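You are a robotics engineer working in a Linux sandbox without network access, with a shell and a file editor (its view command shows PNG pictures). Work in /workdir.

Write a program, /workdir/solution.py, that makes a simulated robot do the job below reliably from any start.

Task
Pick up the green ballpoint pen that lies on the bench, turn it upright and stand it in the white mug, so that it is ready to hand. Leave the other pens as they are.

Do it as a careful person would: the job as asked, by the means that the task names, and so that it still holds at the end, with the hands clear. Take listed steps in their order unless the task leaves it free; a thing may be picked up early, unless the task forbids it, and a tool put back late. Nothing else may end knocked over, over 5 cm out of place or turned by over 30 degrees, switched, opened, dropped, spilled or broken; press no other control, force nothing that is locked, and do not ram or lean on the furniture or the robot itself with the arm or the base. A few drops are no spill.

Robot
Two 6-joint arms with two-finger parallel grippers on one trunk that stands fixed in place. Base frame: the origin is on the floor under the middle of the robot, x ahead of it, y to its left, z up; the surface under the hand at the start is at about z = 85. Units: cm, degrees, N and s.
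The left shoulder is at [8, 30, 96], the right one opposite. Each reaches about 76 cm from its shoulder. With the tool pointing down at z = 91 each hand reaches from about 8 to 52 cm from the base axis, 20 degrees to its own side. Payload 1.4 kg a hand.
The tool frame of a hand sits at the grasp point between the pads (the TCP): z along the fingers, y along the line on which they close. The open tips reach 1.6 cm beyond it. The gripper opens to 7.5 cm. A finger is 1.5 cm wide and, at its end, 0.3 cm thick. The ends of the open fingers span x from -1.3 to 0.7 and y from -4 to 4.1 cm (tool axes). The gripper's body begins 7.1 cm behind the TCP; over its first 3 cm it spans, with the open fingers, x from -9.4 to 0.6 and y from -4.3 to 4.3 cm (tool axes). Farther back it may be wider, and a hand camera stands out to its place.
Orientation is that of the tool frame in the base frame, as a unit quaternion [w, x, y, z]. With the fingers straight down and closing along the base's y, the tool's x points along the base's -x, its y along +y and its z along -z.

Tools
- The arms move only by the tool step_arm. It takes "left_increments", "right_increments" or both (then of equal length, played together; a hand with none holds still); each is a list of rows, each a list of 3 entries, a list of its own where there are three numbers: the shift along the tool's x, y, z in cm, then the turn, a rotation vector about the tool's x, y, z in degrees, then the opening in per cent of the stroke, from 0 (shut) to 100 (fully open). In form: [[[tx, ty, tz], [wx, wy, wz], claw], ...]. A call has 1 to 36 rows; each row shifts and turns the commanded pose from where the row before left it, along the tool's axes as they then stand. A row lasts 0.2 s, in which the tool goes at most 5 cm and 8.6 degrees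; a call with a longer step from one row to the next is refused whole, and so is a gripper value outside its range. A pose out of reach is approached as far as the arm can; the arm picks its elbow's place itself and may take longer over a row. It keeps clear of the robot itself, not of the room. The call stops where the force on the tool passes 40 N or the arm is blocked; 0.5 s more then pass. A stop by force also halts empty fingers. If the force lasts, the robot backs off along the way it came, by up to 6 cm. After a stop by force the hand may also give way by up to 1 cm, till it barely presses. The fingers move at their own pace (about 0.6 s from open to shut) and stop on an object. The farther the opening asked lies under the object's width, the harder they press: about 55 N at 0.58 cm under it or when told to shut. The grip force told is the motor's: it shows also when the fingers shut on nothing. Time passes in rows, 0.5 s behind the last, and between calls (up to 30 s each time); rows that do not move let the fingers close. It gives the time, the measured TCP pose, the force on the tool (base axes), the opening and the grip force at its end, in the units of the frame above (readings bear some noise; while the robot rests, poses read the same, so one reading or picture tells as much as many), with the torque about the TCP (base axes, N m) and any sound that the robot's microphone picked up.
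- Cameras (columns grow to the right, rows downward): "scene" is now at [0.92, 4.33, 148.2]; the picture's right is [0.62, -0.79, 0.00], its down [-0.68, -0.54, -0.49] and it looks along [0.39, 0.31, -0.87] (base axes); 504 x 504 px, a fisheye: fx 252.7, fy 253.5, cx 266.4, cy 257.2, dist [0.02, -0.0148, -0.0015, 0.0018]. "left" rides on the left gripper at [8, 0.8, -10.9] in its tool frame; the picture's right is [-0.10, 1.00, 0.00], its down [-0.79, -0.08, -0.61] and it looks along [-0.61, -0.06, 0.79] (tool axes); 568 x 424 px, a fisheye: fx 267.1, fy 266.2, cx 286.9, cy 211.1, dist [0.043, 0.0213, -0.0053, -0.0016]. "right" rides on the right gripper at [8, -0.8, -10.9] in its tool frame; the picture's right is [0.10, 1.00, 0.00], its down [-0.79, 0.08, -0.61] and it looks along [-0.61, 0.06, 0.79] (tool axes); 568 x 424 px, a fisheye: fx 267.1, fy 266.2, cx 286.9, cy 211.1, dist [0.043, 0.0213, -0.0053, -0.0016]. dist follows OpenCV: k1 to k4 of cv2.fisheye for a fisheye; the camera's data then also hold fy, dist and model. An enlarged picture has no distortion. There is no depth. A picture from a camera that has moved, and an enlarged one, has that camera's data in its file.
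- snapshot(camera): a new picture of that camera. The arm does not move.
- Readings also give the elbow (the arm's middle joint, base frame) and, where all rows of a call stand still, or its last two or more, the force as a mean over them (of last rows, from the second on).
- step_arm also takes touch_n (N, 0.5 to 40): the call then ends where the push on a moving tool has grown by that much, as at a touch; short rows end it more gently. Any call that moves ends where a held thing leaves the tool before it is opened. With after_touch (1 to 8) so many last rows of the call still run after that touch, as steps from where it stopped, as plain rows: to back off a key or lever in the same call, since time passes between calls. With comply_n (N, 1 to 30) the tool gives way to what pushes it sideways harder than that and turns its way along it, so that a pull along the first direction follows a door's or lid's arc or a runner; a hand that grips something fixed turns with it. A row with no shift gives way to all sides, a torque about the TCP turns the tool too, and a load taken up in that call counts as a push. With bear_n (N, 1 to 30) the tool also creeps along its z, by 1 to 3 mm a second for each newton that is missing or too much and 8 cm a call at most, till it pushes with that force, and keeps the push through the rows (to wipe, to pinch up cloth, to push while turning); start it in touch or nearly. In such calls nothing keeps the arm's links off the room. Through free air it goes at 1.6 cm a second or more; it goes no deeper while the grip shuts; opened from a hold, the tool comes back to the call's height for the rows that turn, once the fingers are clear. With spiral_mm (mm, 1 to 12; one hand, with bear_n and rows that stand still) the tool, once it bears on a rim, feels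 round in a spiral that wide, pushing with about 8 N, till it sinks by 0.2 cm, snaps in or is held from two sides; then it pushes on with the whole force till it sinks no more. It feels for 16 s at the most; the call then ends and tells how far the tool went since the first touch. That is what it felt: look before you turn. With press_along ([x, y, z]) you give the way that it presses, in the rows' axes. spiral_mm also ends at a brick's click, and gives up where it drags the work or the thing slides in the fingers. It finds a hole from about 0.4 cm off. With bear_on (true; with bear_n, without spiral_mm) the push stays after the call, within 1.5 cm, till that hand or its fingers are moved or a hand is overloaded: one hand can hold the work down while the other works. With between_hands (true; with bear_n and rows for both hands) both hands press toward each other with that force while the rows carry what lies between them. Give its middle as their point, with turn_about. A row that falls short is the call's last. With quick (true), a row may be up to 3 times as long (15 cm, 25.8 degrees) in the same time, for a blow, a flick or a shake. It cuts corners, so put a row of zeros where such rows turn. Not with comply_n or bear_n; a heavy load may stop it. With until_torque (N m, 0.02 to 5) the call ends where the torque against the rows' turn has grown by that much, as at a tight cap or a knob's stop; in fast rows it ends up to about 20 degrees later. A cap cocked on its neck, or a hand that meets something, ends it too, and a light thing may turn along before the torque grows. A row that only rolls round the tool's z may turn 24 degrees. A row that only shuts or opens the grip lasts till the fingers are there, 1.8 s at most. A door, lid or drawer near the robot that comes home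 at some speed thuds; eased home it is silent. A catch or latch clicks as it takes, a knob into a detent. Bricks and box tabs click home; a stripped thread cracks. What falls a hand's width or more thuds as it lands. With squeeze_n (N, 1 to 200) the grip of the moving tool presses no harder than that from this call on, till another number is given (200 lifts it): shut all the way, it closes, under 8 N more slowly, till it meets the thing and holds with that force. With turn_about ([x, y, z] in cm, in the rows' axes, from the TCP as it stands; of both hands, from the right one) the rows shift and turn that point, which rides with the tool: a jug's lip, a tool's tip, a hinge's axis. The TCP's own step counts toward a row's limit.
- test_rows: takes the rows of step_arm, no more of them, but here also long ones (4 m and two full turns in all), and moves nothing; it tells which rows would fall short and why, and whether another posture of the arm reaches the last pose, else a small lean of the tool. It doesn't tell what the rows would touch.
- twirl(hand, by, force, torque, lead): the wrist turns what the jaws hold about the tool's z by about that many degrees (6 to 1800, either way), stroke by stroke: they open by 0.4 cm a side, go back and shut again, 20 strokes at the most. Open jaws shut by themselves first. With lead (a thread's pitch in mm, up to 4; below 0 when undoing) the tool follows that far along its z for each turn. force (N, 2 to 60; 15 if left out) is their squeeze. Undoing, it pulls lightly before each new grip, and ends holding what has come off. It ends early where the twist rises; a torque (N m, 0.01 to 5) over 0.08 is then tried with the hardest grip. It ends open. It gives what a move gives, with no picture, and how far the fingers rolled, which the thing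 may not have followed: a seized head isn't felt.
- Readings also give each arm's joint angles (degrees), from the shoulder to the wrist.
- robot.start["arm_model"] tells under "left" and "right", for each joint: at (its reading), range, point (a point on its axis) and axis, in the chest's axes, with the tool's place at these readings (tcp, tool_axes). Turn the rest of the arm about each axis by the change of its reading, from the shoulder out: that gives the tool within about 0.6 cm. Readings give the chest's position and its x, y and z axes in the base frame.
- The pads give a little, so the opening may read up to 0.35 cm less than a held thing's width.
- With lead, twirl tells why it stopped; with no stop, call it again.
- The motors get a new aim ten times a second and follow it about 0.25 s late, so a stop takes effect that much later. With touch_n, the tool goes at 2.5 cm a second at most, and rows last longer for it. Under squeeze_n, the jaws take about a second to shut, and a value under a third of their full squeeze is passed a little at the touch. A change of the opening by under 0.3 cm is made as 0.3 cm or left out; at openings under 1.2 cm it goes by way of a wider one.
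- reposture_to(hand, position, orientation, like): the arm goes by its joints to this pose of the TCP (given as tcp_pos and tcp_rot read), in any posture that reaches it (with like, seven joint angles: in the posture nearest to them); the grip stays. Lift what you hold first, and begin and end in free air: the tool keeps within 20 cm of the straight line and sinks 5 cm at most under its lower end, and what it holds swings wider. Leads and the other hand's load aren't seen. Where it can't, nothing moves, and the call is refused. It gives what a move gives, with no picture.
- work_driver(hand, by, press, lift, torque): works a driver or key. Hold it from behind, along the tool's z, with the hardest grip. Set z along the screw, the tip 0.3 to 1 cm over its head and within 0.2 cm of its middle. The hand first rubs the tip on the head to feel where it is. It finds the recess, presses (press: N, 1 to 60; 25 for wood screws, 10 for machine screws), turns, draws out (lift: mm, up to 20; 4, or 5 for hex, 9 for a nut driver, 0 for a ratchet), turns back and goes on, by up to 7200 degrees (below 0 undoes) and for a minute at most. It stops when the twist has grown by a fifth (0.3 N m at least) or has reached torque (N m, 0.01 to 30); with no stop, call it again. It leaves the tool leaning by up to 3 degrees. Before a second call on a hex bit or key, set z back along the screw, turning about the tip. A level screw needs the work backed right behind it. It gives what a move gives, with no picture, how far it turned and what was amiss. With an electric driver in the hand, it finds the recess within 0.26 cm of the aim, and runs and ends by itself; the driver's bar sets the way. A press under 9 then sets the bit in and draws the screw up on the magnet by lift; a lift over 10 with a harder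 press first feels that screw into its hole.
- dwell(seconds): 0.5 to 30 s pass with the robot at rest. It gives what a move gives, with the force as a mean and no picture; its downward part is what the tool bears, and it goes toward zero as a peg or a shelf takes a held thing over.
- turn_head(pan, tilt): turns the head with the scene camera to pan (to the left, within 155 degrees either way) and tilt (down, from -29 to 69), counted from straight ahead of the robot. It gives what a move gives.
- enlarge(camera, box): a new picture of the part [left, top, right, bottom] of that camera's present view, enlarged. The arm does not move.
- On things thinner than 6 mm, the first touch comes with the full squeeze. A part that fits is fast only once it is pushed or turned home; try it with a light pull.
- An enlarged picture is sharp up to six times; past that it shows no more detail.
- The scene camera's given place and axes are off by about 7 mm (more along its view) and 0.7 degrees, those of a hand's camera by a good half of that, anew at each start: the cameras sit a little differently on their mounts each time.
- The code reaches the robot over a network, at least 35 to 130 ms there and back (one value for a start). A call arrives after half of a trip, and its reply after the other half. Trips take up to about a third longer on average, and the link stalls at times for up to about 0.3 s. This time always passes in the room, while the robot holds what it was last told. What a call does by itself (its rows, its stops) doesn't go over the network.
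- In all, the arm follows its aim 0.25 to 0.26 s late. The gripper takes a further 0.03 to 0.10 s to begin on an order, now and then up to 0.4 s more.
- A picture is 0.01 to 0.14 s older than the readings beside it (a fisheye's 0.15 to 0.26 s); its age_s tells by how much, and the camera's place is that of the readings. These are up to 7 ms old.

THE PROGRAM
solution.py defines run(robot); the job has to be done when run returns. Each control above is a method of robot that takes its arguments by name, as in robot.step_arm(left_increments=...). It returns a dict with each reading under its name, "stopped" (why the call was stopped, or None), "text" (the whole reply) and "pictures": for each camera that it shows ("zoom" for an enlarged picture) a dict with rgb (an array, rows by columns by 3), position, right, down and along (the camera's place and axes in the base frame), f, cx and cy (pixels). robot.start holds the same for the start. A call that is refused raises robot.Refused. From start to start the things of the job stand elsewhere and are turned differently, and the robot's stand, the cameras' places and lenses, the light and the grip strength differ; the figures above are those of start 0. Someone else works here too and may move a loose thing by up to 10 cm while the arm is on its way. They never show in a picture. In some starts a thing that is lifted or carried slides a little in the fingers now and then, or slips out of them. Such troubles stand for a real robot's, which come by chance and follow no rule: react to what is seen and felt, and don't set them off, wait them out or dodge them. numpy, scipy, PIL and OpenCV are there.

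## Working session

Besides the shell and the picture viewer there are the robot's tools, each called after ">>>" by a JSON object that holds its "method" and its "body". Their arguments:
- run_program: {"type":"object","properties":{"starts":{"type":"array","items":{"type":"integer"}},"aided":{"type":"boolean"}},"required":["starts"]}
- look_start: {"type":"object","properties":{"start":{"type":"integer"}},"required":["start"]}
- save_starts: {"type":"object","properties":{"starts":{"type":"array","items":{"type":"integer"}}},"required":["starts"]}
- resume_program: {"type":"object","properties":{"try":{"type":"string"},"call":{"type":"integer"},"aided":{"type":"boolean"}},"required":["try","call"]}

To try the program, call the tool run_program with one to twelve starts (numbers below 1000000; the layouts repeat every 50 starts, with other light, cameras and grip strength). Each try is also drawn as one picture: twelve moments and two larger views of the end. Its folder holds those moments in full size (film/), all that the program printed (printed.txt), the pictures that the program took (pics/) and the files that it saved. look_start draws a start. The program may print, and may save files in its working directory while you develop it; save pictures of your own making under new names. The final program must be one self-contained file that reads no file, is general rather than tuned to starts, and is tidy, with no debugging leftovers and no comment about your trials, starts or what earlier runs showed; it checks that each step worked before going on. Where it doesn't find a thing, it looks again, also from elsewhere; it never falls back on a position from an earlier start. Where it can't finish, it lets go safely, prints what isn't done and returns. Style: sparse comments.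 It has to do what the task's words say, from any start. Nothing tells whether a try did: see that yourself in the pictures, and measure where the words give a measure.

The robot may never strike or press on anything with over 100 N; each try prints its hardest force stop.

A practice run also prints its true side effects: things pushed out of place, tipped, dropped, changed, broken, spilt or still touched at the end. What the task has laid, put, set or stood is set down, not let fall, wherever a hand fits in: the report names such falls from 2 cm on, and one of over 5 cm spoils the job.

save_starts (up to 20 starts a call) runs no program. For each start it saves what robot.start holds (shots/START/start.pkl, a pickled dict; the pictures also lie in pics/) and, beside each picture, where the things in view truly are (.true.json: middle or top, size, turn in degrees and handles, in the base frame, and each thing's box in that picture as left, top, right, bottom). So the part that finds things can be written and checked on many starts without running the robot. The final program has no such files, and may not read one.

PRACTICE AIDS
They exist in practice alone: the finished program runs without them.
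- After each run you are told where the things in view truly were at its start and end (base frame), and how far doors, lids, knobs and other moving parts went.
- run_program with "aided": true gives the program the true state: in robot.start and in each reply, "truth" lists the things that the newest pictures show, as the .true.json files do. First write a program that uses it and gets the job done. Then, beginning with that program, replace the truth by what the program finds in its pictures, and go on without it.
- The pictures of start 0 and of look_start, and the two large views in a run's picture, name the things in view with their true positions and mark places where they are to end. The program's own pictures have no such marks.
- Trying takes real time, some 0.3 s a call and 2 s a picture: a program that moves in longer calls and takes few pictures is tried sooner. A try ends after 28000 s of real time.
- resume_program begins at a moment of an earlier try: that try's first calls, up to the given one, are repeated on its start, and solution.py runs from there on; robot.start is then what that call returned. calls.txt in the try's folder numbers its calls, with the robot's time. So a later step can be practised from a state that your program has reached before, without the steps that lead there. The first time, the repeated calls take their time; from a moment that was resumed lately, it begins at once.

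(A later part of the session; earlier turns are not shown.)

>>> {"method": "run_program", "body": {"starts": [20042,21143,22244,23345,24446,25547,26648,27717,28822,29903,31011,32137], "aided": false}}

```text
start 20042: the program ran to its end; ended at 86 s after 81 calls; force stops 0; side effects: none; picture: runs/027_start20042/film.png
truly, at the start (base frame, cm): blank ballpoint pen middle [60.6, -10.1, 85.8], turned 85.0 degrees; mug middle [48.3, 10.6, 89.7], turned -43.0 degrees; blank ballpoint pen middle [61.3, -24.9, 85.7], turned -90.0 degrees; pen case lid middle [71.8, 21.0, 86.9], turned to -0.0 degrees (shut 0.0, open 100.0); pen case middle [72.0, 21.0, 85.8], turned -90.0 degrees; index card middle [73.0, 40.0, 85.1], turned -86.0 degrees; top drawer unit drawer middle [67.0, 32.0, 58.8], slid to 0.0 (shut 0.0, open 45.5); blank ballpoint pen middle [74.9, 7.6, 86.2], turned -90.0 degrees; blank ballpoint pen middle [74.9, -7.4, 86.2], turned -90.0 degrees; blank ballpoint pen middle [74.9, 4.6, 86.2], turned -90.0 degrees; ink pad middle [76.0, 58.0, 85.8], turned -90.0 degrees; pen case lid middle [83.8, 21.5, 86.9], turned to -0.0 degrees (shut 0.0, open 100.0)
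truly, at the end (base frame, cm): blank ballpoint pen middle [49.2, 10.8, 91.9], turned 67.0 degrees; mug middle [48.3, 10.6, 89.7], turned -43.0 degrees; pen button middle [50.8, 10.5, 98.6], slid to -0.0 (shut 0.0, open 0.5); blank ballpoint pen middle [61.3, -24.9, 85.7], turned -90.0 degrees; pen case lid middle [71.8, 21.0, 86.9], turned to -0.0 degrees (shut 0.0, open 100.0); pen case middle [72.0, 21.0, 85.8], turned -90.0 degrees; index card middle [73.0, 40.0, 85.1], turned -86.0 degrees
truly, parts that move: pen case lid turns from 0 (shut) to 100 (open) degrees: -0 at the start, -0 to -0 on the way, -0 at the end; top drawer unit drawer slides from 0 (shut) to 455 (open) mm: 0 at the start, 0 to 0 on the way, 0 at the end; pen case lid turns from 0 (shut) to 100 (open) degrees: -0 at the start, -0 to -0 on the way, -0 at the end; pen case lid turns from 0 (shut) to 100 (open) degrees: -0 at the start, -0 to -0 on the way, -0 at the end; pen button slides from 0 (shut) to 5 (open) mm: -0 at the start, -0 to -0 on the way, -0 at the end; emergency stop slides from 0 (shut) to 8 (open) mm: 0 at the start, 0 to 0 on the way, 0 at the end; start button slides from 0 (shut) to 5 (open) mm: -0 at the start, -0 to -0 on the way, -0 at the end
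The green pen stands in the white mug.

start 21143: the program ran to its end; ended at 89 s after 85 calls; force stops 0; side effects: none; picture: runs/027_start21143/film.png
truly, at the start (base frame, cm): blank ballpoint pen middle [60.6, -15.1, 85.8], turned 85.0 degrees; mug middle [55.0, 4.9, 89.7], turned -3.0 degrees; blank ballpoint pen middle [61.3, -29.9, 85.7], turned -90.0 degrees; pen button middle [68.2, -29.9, 85.5], slid to -0.0 (shut 0.0, open 0.5); index card middle [73.0, 35.0, 85.1], turned -86.0 degrees; pen case lid middle [71.8, 16.0, 86.9], turned to -0.0 degrees (shut 0.0, open 100.0); pen case middle [72.0, 16.0, 85.8], turned -90.0 degrees; blank ballpoint pen middle [74.9, -12.4, 86.2], turned -90.0 degrees; top drawer unit drawer middle [67.0, 27.0, 58.8], slid to 0.0 (shut 0.0, open 45.5); ink pad middle [76.0, 53.0, 85.8], turned -90.0 degrees; pen tray middle [75.5, -5.0, 85.5], turned -90.0 degrees; blank ballpoint pen middle [74.9, -3.6, 86.2], turned 90.0 degrees
truly, at the end (base frame, cm): blank ballpoint pen middle [55.5, 4.1, 91.9], turned 78.0 degrees; mug middle [55.0, 4.9, 89.7], turned -3.0 degrees; pen button middle [56.9, 4.0, 98.6], slid to -0.0 (shut 0.0, open 0.5); blank ballpoint pen middle [61.3, -29.9, 85.7], turned -90.0 degrees; index card middle [73.0, 35.0, 85.1], turned -86.0 degrees; pen case lid middle [71.8, 16.0, 86.9], turned to -0.0 degrees (shut 0.0, open 100.0); pen case middle [72.0, 16.0, 85.8], turned -90.0 degrees
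truly, parts that move: pen button slides from 0 (shut) to 5 (open) mm: -0 at the start, -0 to -0 on the way, -0 at the end; pen case lid turns from 0 (shut) to 100 (open) degrees: -0 at the start, -0 to -0 on the way, -0 at the end; top drawer unit drawer slides from 0 (shut) to 455 (open) mm: 0 at the start, 0 to 0 on the way, 0 at the end; pen case lid turns from 0 (shut) to 100 (open) degrees: -0 at the start, -0 to -0 on the way, -0 at the end; emergency stop slides from 0 (shut) to 8 (open) mm: 0 at the start, 0 to 0 on the way, 0 at the end; start button slides from 0 (shut) to 5 (open) mm: -0 at the start, -0 to -0 on the way, -0 at the end; pen case lid turns from 0 (shut) to 100 (open) degrees: -0 at the start, -0 to -0 on the way, -0 at the end; program dial turns from -50 (shut) to 50 (open) degrees: 0 at the start, 0 to 0 on the way, 0 at the end
The green pen stands in the white mug.

start 22244: the program ran to its end; ended at 94 s after 84 calls; force stops 0; side effects: none; picture: runs/027_start22244/film.png
truly, at the start (base frame, cm): blank ballpoint pen middle [65.6, -10.1, 85.8], turned 85.0 degrees; mug middle [58.2, 5.6, 89.7], turned -151.0 degrees; blank ballpoint pen middle [66.3, -24.9, 85.7], turned -90.0 degrees; pen case lid middle [76.8, 21.0, 86.9], turned to -0.0 degrees (shut 0.0, open 100.0); pen case middle [77.0, 21.0, 85.8], turned -90.0 degrees; index card middle [78.0, 40.0, 85.1], turned -86.0 degrees; top drawer unit drawer middle [72.0, 32.0, 58.8], slid to 0.0 (shut 0.0, open 45.5)
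truly, at the end (base frame, cm): blank ballpoint pen middle [62.1, 5.5, 91.9], turned 65.0 degrees; mug middle [58.2, 5.6, 89.7], turned -151.0 degrees; pen button middle [63.5, 5.3, 98.6], slid to -0.0 (shut 0.0, open 0.5); blank ballpoint pen middle [66.3, -24.9, 85.7], turned -90.0 degrees; pen case lid middle [76.8, 21.0, 86.9], turned to -0.0 degrees (shut 0.0, open 100.0); pen case middle [77.0, 21.0, 85.8], turned -90.0 degrees
truly, parts that move: pen case lid turns from 0 (shut) to 100 (open) degrees: -0 at the start, -0 to -0 on the way, -0 at the end; top drawer unit drawer slides from 0 (shut) to 455 (open) mm: 0 at the start, 0 to 0 on the way, 0 at the end; pen button slides from 0 (shut) to 5 (open) mm: -0 at the start, -0 to -0 on the way, -0 at the end; pen case lid turns from 0 (shut) to 100 (open) degrees: -0 at the start, -0 to -0 on the way, -0 at the end; emergency stop slides from 0 (shut) to 8 (open) mm: 0 at the start, 0 to 0 on the way, 0 at the end; start button slides from 0 (shut) to 5 (open) mm: -0 at the start, -0 to -0 on the way, -0 at the end; pen case lid turns from 0 (shut) to 100 (open) degrees: -0 at the start, -0 to -0 on the way, -0 at the end
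The green pen stands in the white mug.

start 23345: the program ran to its end; ended at 89 s after 78 calls; force stops 0; side effects: none; picture: runs/027_start23345/film.png
truly, at the start (base frame, cm): blank ballpoint pen middle [60.6, -10.1, 85.8], turned 85.0 degrees; mug middle [45.4, 7.4, 89.7], turned -45.0 degrees; blank ballpoint pen middle [61.3, -24.9, 85.7], turned -90.0 degrees; pen case lid middle [71.8, 21.0, 86.9], turned to -0.0 degrees (shut 0.0, open 100.0); pen case middle [72.0, 21.0, 85.8], turned -90.0 degrees; index card middle [73.0, 40.0, 85.1], turned -86.0 degrees; top drawer unit drawer middle [67.0, 32.0, 58.8], slid to 0.0 (shut 0.0, open 45.5); blank ballpoint pen middle [74.9, -7.4, 86.2], turned -90.0 degrees; blank ballpoint pen middle [74.9, 7.6, 86.2], turned -90.0 degrees; blank ballpoint pen middle [74.9, 4.6, 86.2], turned -90.0 degrees; ink pad middle [76.0, 58.0, 85.8], turned -90.0 degrees; pen case lid middle [83.8, 21.5, 86.9], turned to -0.0 degrees (shut 0.0, open 100.0)
truly, at the end (base frame, cm): blank ballpoint pen middle [46.2, 7.6, 91.9], turned 165.0 degrees; mug middle [45.4, 7.4, 89.7], turned -45.0 degrees; pen button middle [47.2, 7.1, 98.6], slid to -0.0 (shut 0.0, open 0.5); blank ballpoint pen middle [61.3, -24.9, 85.7], turned -90.0 degrees; pen case lid middle [71.8, 21.0, 86.9], turned to -0.0 degrees (shut 0.0, open 100.0); pen case middle [72.0, 21.0, 85.8], turned -90.0 degrees; index card middle [73.0, 40.0, 85.1], turned -86.0 degrees
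truly, parts that move: pen case lid turns from 0 (shut) to 100 (open) degrees: -0 at the start, -0 to -0 on the way, -0 at the end; top drawer unit drawer slides from 0 (shut) to 455 (open) mm: 0 at the start, 0 to 0 on the way, 0 at the end; pen case lid turns from 0 (shut) to 100 (open) degrees: -0 at the start, -0 to -0 on the way, -0 at the end; pen case lid turns from 0 (shut) to 100 (open) degrees: -0 at the start, -0 to -0 on the way, -0 at the end; pen button slides from 0 (shut) to 5 (open) mm: -0 at the start, -0 to -0 on the way, -0 at the end; emergency stop slides from 0 (shut) to 8 (open) mm: 0 at the start, 0 to 0 on the way, 0 at the end; start button slides from 0 (shut) to 5 (open) mm: -0 at the start, -0 to -0 on the way, -0 at the end; program dial turns from -50 (shut) to 50 (open) degrees: 0 at the start, 0 to 0 on the way, 0 at the end
The green pen stands in the white mug.

start 24446: the program ran to its end; ended at 88 s after 82 calls; force stops 0; side effects: none; picture: runs/027_start24446/film.png
truly, at the start (base frame, cm): blank ballpoint pen middle [60.6, -10.1, 85.8], turned 85.0 degrees; mug middle [51.4, 0.9, 89.7], turned -164.0 degrees; blank ballpoint pen middle [61.3, -24.9, 85.7], turned -90.0 degrees; pen case lid middle [71.8, 21.0, 86.9], turned to -0.0 degrees (shut 0.0, open 100.0); pen case middle [72.0, 21.0, 85.8], turned -90.0 degrees; index card middle [73.0, 40.0, 85.1], turned -86.0 degrees; top drawer unit drawer middle [67.0, 32.0, 58.8], slid to 0.0 (shut 0.0, open 45.5); blank ballpoint pen middle [74.9, 7.6, 86.2], turned -90.0 degrees; blank ballpoint pen middle [74.9, -7.4, 86.2], turned -90.0 degrees; blank ballpoint pen middle [74.9, 4.6, 86.2], turned -90.0 degrees; ink pad middle [76.0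, 58.0, 85.8], turned -90.0 degrees; pen case lid middle [83.8, 21.5, 86.9], turned to -0.0 degrees (shut 0.0, open 100.0)
truly, at the end (base frame, cm): blank ballpoint pen middle [55.0, 0.2, 91.9], turned 1.0 degrees; mug middle [51.4, 0.9, 89.7], turned -164.0 degrees; blank ballpoint pen middle [61.3, -24.9, 85.7], turned -90.0 degrees; pen button middle [56.6, -0.4, 98.6], slid to -0.0 (shut 0.0, open 0.5); pen case lid middle [71.8, 21.0, 86.9], turned to -0.0 degrees (shut 0.0, open 100.0); pen case middle [72.0, 21.0, 85.8], turned -90.0 degrees; index card middle [73.0, 40.0, 85.1], turned -86.0 degrees
truly, parts that move: pen case lid turns from 0 (shut) to 100 (open) degrees: -0 at the start, -0 to -0 on the way, -0 at the end; top drawer unit drawer slides from 0 (shut) to 455 (open) mm: 0 at the start, 0 to 0 on the way, 0 at the end; pen case lid turns from 0 (shut) to 100 (open) degrees: -0 at the start, -0 to -0 on the way, -0 at the end; pen case lid turns from 0 (shut) to 100 (open) degrees: -0 at the start, -0 to -0 on the way, -0 at the end; pen button slides from 0 (shut) to 5 (open) mm: -0 at the start, -0 to -0 on the way, -0 at the end; emergency stop slides from 0 (shut) to 8 (open) mm: 0 at the start, 0 to 0 on the way, 0 at the end; start button slides from 0 (shut) to 5 (open) mm: -0 at the start, -0 to -0 on the way, -0 at the end; program dial turns from -50 (shut) to 50 (open) degrees: 0 at the start, 0 to 0 on the way, 0 at the end
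The green pen stands in the white mug.

start 25547: the program ran to its end; ended at 84 s after 77 calls; force stops 0; side effects: none; picture: runs/027_start25547/film.png
truly, at the start (base frame, cm): blank ballpoint pen middle [65.6, -15.1, 85.8], turned 85.0 degrees; mug middle [61.9, 9.4, 89.7], turned 122.0 degrees; blank ballpoint pen middle [66.3, -29.9, 85.7], turned -90.0 degrees; index card middle [78.0, 35.0, 85.1], turned -86.0 degrees; pen case lid middle [76.8, 16.0, 86.9], turned to -0.0 degrees (shut 0.0, open 100.0); pen case middle [77.0, 16.0, 85.8], turned -90.0 degrees; top drawer unit drawer middle [72.0, 27.0, 58.8], slid to 0.0 (shut 0.0, open 45.5); blank ballpoint pen middle [79.9, -12.4, 86.2], turned -90.0 degrees
truly, at the end (base frame, cm): blank ballpoint pen middle [61.0, 8.2, 91.9], turned 145.0 degrees; mug middle [61.9, 9.4, 89.7], turned 122.0 degrees; pen button middle [58.9, 9.0, 98.3], slid to -0.0 (shut 0.0, open 0.5); blank ballpoint pen middle [66.3, -29.9, 85.7], turned -90.0 degrees; index card middle [78.0, 35.0, 85.1], turned -86.0 degrees
truly, parts that move: pen case lid turns from 0 (shut) to 100 (open) degrees: -0 at the start, -0 to -0 on the way, -0 at the end; top drawer unit drawer slides from 0 (shut) to 455 (open) mm: 0 at the start, 0 to 0 on the way, 0 at the end; pen button slides from 0 (shut) to 5 (open) mm: -0 at the start, -0 to -0 on the way, -0 at the end; pen case lid turns from 0 (shut) to 100 (open) degrees: -0 at the start, -0 to -0 on the way, -0 at the end; emergency stop slides from 0 (shut) to 8 (open) mm: 0 at the start, 0 to 0 on the way, 0 at the end; start button slides from 0 (shut) to 5 (open) mm: -0 at the start, -0 to -0 on the way, -0 at the end; pen case lid turns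 from 0 (shut) to 100 (open) degrees: -0 at the start, -0 to -0 on the way, -0 at the end; program dial turns from -50 (shut) to 50 (open) degrees: 0 at the start, 0 to 0 on the way, 0 at the end
The green pen stands in the white mug.

start 26648: the program ran to its end; ended at 88 s after 83 calls; force stops 0; side effects: none; picture: runs/027_start26648/film.png
truly, at the start (base frame, cm): blank ballpoint pen middle [60.6, -10.1, 85.8], turned 85.0 degrees; mug middle [47.9, 4.4, 89.7], turned 83.0 degrees; blank ballpoint pen middle [61.3, -24.9, 85.7], turned -90.0 degrees; pen case lid middle [71.8, 21.0, 86.9], turned to -0.0 degrees (shut 0.0, open 100.0); pen case middle [72.0, 21.0, 85.8], turned -90.0 degrees; index card middle [73.0, 40.0, 85.1], turned -86.0 degrees; top drawer unit drawer middle [67.0, 32.0, 58.8], slid to 0.0 (shut 0.0, open 45.5); blank ballpoint pen middle [74.9, 7.6, 86.2], turned -90.0 degrees; blank ballpoint pen middle [74.9, -7.4, 86.2], turned -90.0 degrees; blank ballpoint pen middle [74.9, 4.6, 86.2], turned -90.0 degrees; ink pad middle [76.0, 58.0, 85.8], turned -90.0 degrees; pen case lid middle [83.8, 21.5, 86.9], turned to -0.0 degrees (shut 0.0, open 100.0)
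truly, at the end (base frame, cm): blank ballpoint pen middle [49.1, 0.8, 91.9], turned -1.0 degrees; mug middle [47.9, 4.4, 89.7], turned 83.0 degrees; pen button middle [50.0, -0.6, 98.6], slid to -0.0 (shut 0.0, open 0.5); blank ballpoint pen middle [61.3, -24.9, 85.7], turned -90.0 degrees; pen case lid middle [71.8, 21.0, 86.9], turned to -0.0 degrees (shut 0.0, open 100.0); pen case middle [72.0, 21.0, 85.8], turned -90.0 degrees; index card middle [73.0, 40.0, 85.1], turned -86.0 degrees
truly, parts that move: pen case lid turns from 0 (shut) to 100 (open) degrees: -0 at the start, -0 to -0 on the way, -0 at the end; top drawer unit drawer slides from 0 (shut) to 455 (open) mm: 0 at the start, 0 to 0 on the way, 0 at the end; pen case lid turns from 0 (shut) to 100 (open) degrees: -0 at the start, -0 to -0 on the way, -0 at the end; pen case lid turns from 0 (shut) to 100 (open) degrees: -0 at the start, -0 to -0 on the way, -0 at the end; pen button slides from 0 (shut) to 5 (open) mm: -0 at the start, -0 to -0 on the way, -0 at the end; emergency stop slides from 0 (shut) to 8 (open) mm: 0 at the start, 0 to 0 on the way, 0 at the end; start button slides from 0 (shut) to 5 (open) mm: -0 at the start, -0 to -0 on the way, -0 at the end
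The green pen stands in the white mug.

start 27717: the program ran to its end; ended at 85 s after 80 calls; force stops 0; side effects: none; picture: runs/027_start27717/film.png
truly, at the start (base frame, cm): blank ballpoint pen middle [60.6, -5.1, 85.8], turned 85.0 degrees; mug middle [50.1, 8.0, 89.7], turned 112.0 degrees; blank ballpoint pen middle [61.3, -19.9, 85.7], turned -90.0 degrees; pen case lid middle [71.8, 26.0, 86.9], turned to -0.0 degrees (shut 0.0, open 100.0); pen case middle [72.0, 26.0, 85.8], turned -90.0 degrees; blank ballpoint pen middle [74.9, 12.6, 86.2], turned -90.0 degrees; top drawer unit drawer middle [67.0, 37.0, 58.8], slid to 0.0 (shut 0.0, open 45.5); blank ballpoint pen middle [74.9, 9.6, 86.2], turned -90.0 degrees; blank ballpoint pen middle [74.9, 6.4, 86.2], turned 90.0 degrees; pen tray middle [75.5, 5.0, 85.5], turned -90.0 degrees; pen case lid middle [83.8, 26.5, 86.9], turned to -0.0 degrees (shut 0.0, open 100.0); pen case middle [84.0, 26.5, 85.8], turned -90.0 degrees
truly, at the end (base frame, cm): blank ballpoint pen middle [53.4, 5.3, 92.0], turned 60.0 degrees; mug middle [50.4, 8.0, 89.7], turned 115.0 degrees; pen button middle [54.8, 5.4, 98.7], slid to -0.0 (shut 0.0, open 0.5); blank ballpoint pen middle [61.3, -19.9, 85.7], turned -90.0 degrees; pen case lid middle [71.8, 26.0, 86.9], turned to -0.0 degrees (shut 0.0, open 100.0); pen case middle [72.0, 26.0, 85.8], turned -90.0 degrees; index card middle [73.0, 45.0, 85.1], turned -86.0 degrees
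truly, parts that move: pen case lid turns from 0 (shut) to 100 (open) degrees: -0 at the start, -0 to -0 on the way, -0 at the end; top drawer unit drawer slides from 0 (shut) to 455 (open) mm: 0 at the start, 0 to 0 on the way, 0 at the end; pen case lid turns from 0 (shut) to 100 (open) degrees: -0 at the start, -0 to -0 on the way, -0 at the end; pen case lid turns from 0 (shut) to 100 (open) degrees: -0 at the start, -0 to -0 on the way, -0 at the end; pen button slides from 0 (shut) to 5 (open) mm: -0 at the start, -0 to -0 on the way, -0 at the end; emergency stop slides from 0 (shut) to 8 (open) mm: 0 at the start, 0 to 0 on the way, 0 at the end; start button slides from 0 (shut) to 5 (open) mm: -0 at the start, -0 to -0 on the way, -0 at the end; program dial turns from -50 (shut) to 50 (open) degrees: 0 at the start, 0 to 0 on the way, 0 at the end
The green pen stands in the white mug.

start 28822: the program ran to its end; ended at 96 s after 85 calls; force stops 0; side effects: none; picture: runs/027_start28822/film.png
truly, at the start (base frame, cm): blank ballpoint pen middle [65.6, -10.1, 85.8], turned 85.0 degrees; mug middle [60.2, 15.8, 89.7], turned -103.0 degrees; blank ballpoint pen middle [66.3, -24.9, 85.7], turned -90.0 degrees; pen case lid middle [76.8, 21.0, 86.9], turned to -0.0 degrees (shut 0.0, open 100.0); pen case middle [77.0, 21.0, 85.8], turned -90.0 degrees; index card middle [78.0, 40.0, 85.1], turned -86.0 degrees; top drawer unit drawer middle [72.0, 32.0, 58.8], slid to 0.0 (shut 0.0, open 45.5)
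truly, at the end (base frame, cm): blank ballpoint pen middle [58.3, 17.4, 91.9], turned 22.0 degrees; mug middle [60.2, 15.8, 89.7], turned -103.0 degrees; pen button middle [57.0, 17.5, 98.6], slid to -0.0 (shut 0.0, open 0.5); blank ballpoint pen middle [66.3, -24.9, 85.7], turned -90.0 degrees; pen case lid middle [76.8, 21.0, 86.9], turned to -0.0 degrees (shut 0.0, open 100.0); pen case middle [77.0, 21.0, 85.8], turned -90.0 degrees
truly, parts that move: pen case lid turns from 0 (shut) to 100 (open) degrees: -0 at the start, -0 to -0 on the way, -0 at the end; top drawer unit drawer slides from 0 (shut) to 455 (open) mm: 0 at the start, 0 to 0 on the way, 0 at the end; pen button slides from 0 (shut) to 5 (open) mm: -0 at the start, -0 to -0 on the way, -0 at the end; pen case lid turns from 0 (shut) to 100 (open) degrees: -0 at the start, -0 to -0 on the way, -0 at the end; emergency stop slides from 0 (shut) to 8 (open) mm: 0 at the start, 0 to 0 on the way, 0 at the end; start button slides from 0 (shut) to 5 (open) mm: -0 at the start, -0 to -0 on the way, -0 at the end; pen case lid turns from 0 (shut) to 100 (open) degrees: -0 at the start, -0 to -0 on the way, -0 at the end; program dial turns from -50 (shut) to 50 (open) degrees: 0 at the start, 0 to 0 on the way, 0 at the end
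The green pen stands in the white mug.

start 29903: the program ran to its end; ended at 99 s after 87 calls; force stops 0; side effects: none; picture: runs/027_start29903/film.png
truly, at the start (base frame, cm): blank ballpoint pen middle [65.6, -15.1, 85.8], turned 85.0 degrees; mug middle [55.1, -1.5, 89.7], turned 68.0 degrees; blank ballpoint pen middle [66.3, -29.9, 85.7], turned -90.0 degrees; index card middle [78.0, 35.0, 85.1], turned -86.0 degrees; pen case lid middle [76.8, 16.0, 86.9], turned to -0.0 degrees (shut 0.0, open 100.0); pen case middle [77.0, 16.0, 85.8], turned -90.0 degrees; top drawer unit drawer middle [72.0, 27.0, 58.8], slid to 0.0 (shut 0.0, open 45.5); blank ballpoint pen middle [79.9, -12.4, 86.2], turned -90.0 degrees
truly, at the end (base frame, cm): blank ballpoint pen middle [56.0, -5.1, 91.9], turned 32.0 degrees; mug middle [55.1, -1.5, 89.7], turned 68.0 degrees; pen button middle [56.9, -6.1, 98.7], slid to -0.0 (shut 0.0, open 0.5); blank ballpoint pen middle [66.3, -29.9, 85.7], turned -90.0 degrees
truly, parts that move: pen case lid turns from 0 (shut) to 100 (open) degrees: -0 at the start, -0 to -0 on the way, -0 at the end; top drawer unit drawer slides from 0 (shut) to 455 (open) mm: 0 at the start, 0 to 0 on the way, 0 at the end; pen button slides from 0 (shut) to 5 (open) mm: -0 at the start, -0 to -0 on the way, -0 at the end; pen case lid turns from 0 (shut) to 100 (open) degrees: -0 at the start, -0 to -0 on the way, -0 at the end; emergency stop slides from 0 (shut) to 8 (open) mm: 0 at the start, 0 to 0 on the way, 0 at the end; start button slides from 0 (shut) to 5 (open) mm: -0 at the start, -0 to -0 on the way, -0 at the end; pen case lid turns from 0 (shut) to 100 (open) degrees: -0 at the start,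 -0 to -0 on the way, -0 at the end; program dial turns from -50 (shut) to 50 (open) degrees: 0 at the start, 0 to 0 on the way, 0 at the end
The green pen stands in the white mug.

start 31011: the program ran to its end; ended at 91 s after 89 calls; force stops 0; side effects: none; picture: runs/027_start31011/film.png
truly, at the start (base frame, cm): blank ballpoint pen middle [60.6, -10.1, 85.8], turned 85.0 degrees; mug middle [46.1, 1.6, 89.7], turned 3.0 degrees; blank ballpoint pen middle [61.3, -24.9, 85.7], turned -90.0 degrees; pen case lid middle [71.8, 21.0, 86.9], turned to -0.0 degrees (shut 0.0, open 100.0); pen case middle [72.0, 21.0, 85.8], turned -90.0 degrees; index card middle [73.0, 40.0, 85.1], turned -86.0 degrees; top drawer unit drawer middle [67.0, 32.0, 58.8], slid to 0.0 (shut 0.0, open 45.5); blank ballpoint pen middle [74.9, -7.4, 86.2], turned -90.0 degrees; blank ballpoint pen middle [74.9, 7.6, 86.2], turned -90.0 degrees; blank ballpoint pen middle [74.9, 4.6, 86.2], turned -90.0 degrees; ink pad middle [76.0, 58.0, 85.8], turned -90.0 degrees
truly, at the end (base frame, cm): blank ballpoint pen middle [46.2, 0.3, 92.0], turned -38.0 degrees; mug middle [46.1, 1.6, 89.7], turned 3.0 degrees; pen button middle [47.5, -0.6, 98.6], slid to -0.0 (shut 0.0, open 0.5); blank ballpoint pen middle [61.3, -24.9, 85.7], turned -90.0 degrees; pen case lid middle [71.8, 21.0, 86.9], turned to -0.0 degrees (shut 0.0, open 100.0); pen case middle [72.0, 21.0, 85.8], turned -90.0 degrees; index card middle [73.0, 40.0, 85.1], turned -86.0 degrees
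truly, parts that move: pen case lid turns from 0 (shut) to 100 (open) degrees: -0 at the start, -0 to -0 on the way, -0 at the end; top drawer unit drawer slides from 0 (shut) to 455 (open) mm: 0 at the start, 0 to 0 on the way, 0 at the end; pen button slides from 0 (shut) to 5 (open) mm: -0 at the start, -0 to -0 on the way, -0 at the end; pen case lid turns from 0 (shut) to 100 (open) degrees: -0 at the start, -0 to -0 on the way, -0 at the end; emergency stop slides from 0 (shut) to 8 (open) mm: 0 at the start, 0 to 0 on the way, 0 at the end; start button slides from 0 (shut) to 5 (open) mm: -0 at the start, -0 to -0 on the way, -0 at the end; pen case lid turns from 0 (shut) to 100 (open) degrees: -0 at the start, -0 to -0 on the way, -0 at the end
The green pen stands in the white mug.

start 32137: the program ran to its end; ended at 98 s after 86 calls; force stops 0; side effects: none; picture: runs/027_start32137/film.png
truly, at the start (base frame, cm): blank ballpoint pen middle [65.6, -5.1, 85.8], turned 85.0 degrees; mug middle [58.1, 12.2, 89.7], turned -156.0 degrees; blank ballpoint pen middle [66.3, -19.9, 85.7], turned -90.0 degrees; pen case lid middle [76.8, 26.0, 86.9], turned to -0.0 degrees (shut 0.0, open 100.0); pen case middle [77.0, 26.0, 85.8], turned -90.0 degrees; index card middle [78.0, 45.0, 85.1], turned -86.0 degrees; top drawer unit drawer middle [72.0, 37.0, 58.8], slid to 0.0 (shut 0.0, open 45.5); blank ballpoint pen middle [79.9, 12.6, 86.2], turned -90.0 degrees
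truly, at the end (base frame, cm): blank ballpoint pen middle [61.8, 12.1, 92.0], turned -36.0 degrees; mug middle [58.1, 12.2, 89.7], turned -156.0 degrees; pen button middle [63.2, 11.2, 98.6], slid to -0.0 (shut 0.0, open 0.5); blank ballpoint pen middle [66.3, -19.9, 85.7], turned -90.0 degrees; pen case lid middle [76.8, 26.0, 86.9], turned to -0.0 degrees (shut 0.0, open 100.0); pen case middle [77.0, 26.0, 85.8], turned -90.0 degrees
truly, parts that move: pen case lid turns from 0 (shut) to 100 (open) degrees: -0 at the start, -0 to -0 on the way, -0 at the end; top drawer unit drawer slides from 0 (shut) to 455 (open) mm: 0 at the start, 0 to 0 on the way, 0 at the end; pen button slides from 0 (shut) to 5 (open) mm: -0 at the start, -0 to -0 on the way, -0 at the end; pen case lid turns from 0 (shut) to 100 (open) degrees: -0 at the start, -0 to -0 on the way, -0 at the end; emergency stop slides from 0 (shut) to 8 (open) mm: 0 at the start, 0 to 0 on the way, 0 at the end; start button slides from 0 (shut) to 5 (open) mm: -0 at the start, -0 to -0 on the way, -0 at the end; pen case lid turns from 0 (shut) to 100 (open) degrees: -0 at the start, -0 to -0 on the way, -0 at the end; program dial turns from -50 (shut) to 50 (open) degrees: 0 at the start, 0 to 0 on the way, 0 at the end
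The green pen stands in the white mug.
```

View /workdir/runs/027_start27717/film.png

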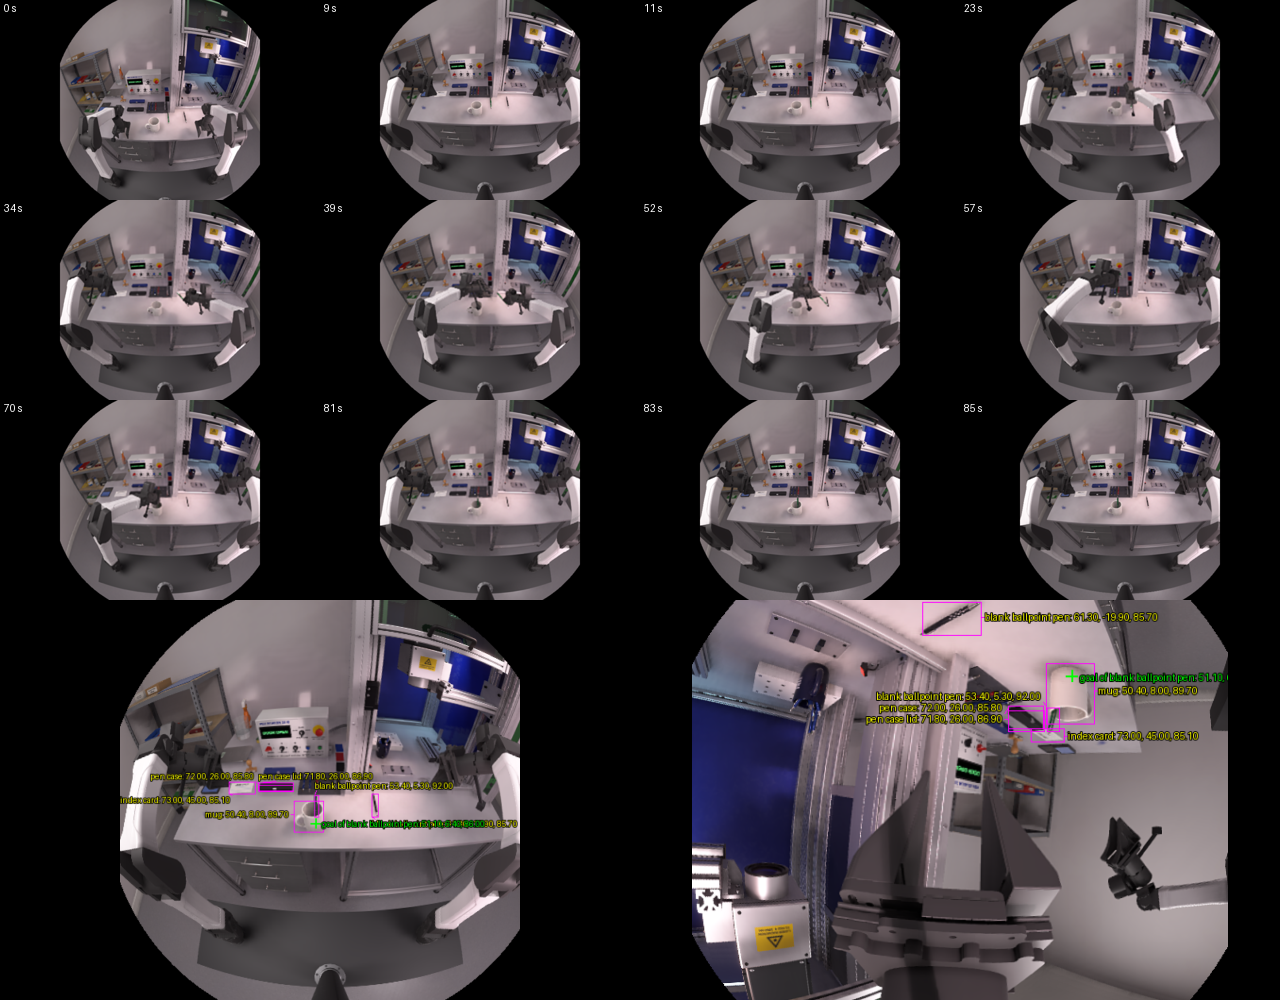

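```bash
cd /workdir; md5sum solution.py runs/027_start27717/solution.py; cat runs/027*/printed.txt | sort | uniq -c; grep -n "#" solution.py | cut -c1-140
```

```text
547479a005652b8cd5cb7f4659c61304  solution.py
547479a005652b8cd5cb7f4659c61304  runs/027_start27717/solution.py
     12 The green pen stands in the white mug.
32:# The axis of a pen points from its tip to its button.
34:# A mug's handle may point in any of the listed directions.
42:# ---------------------------------------------------------------- geometry
130:# ---------------------------------------------------------------- arm model
234:# ---------------------------------------------------------------- cameras
286:# ---------------------------------------------------------------- finding the mug
377:# ---------------------------------------------------------------- finding the pen
575:# ---------------------------------------------------------------- planning
780:# ---------------------------------------------------------------- motion
851:# ---------------------------------------------------------------- the job
871:    # ------------------------------------------------------------ looking
970:    # ------------------------------------------------------------ moving
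1030:    # ------------------------------------------------------------ steps
```

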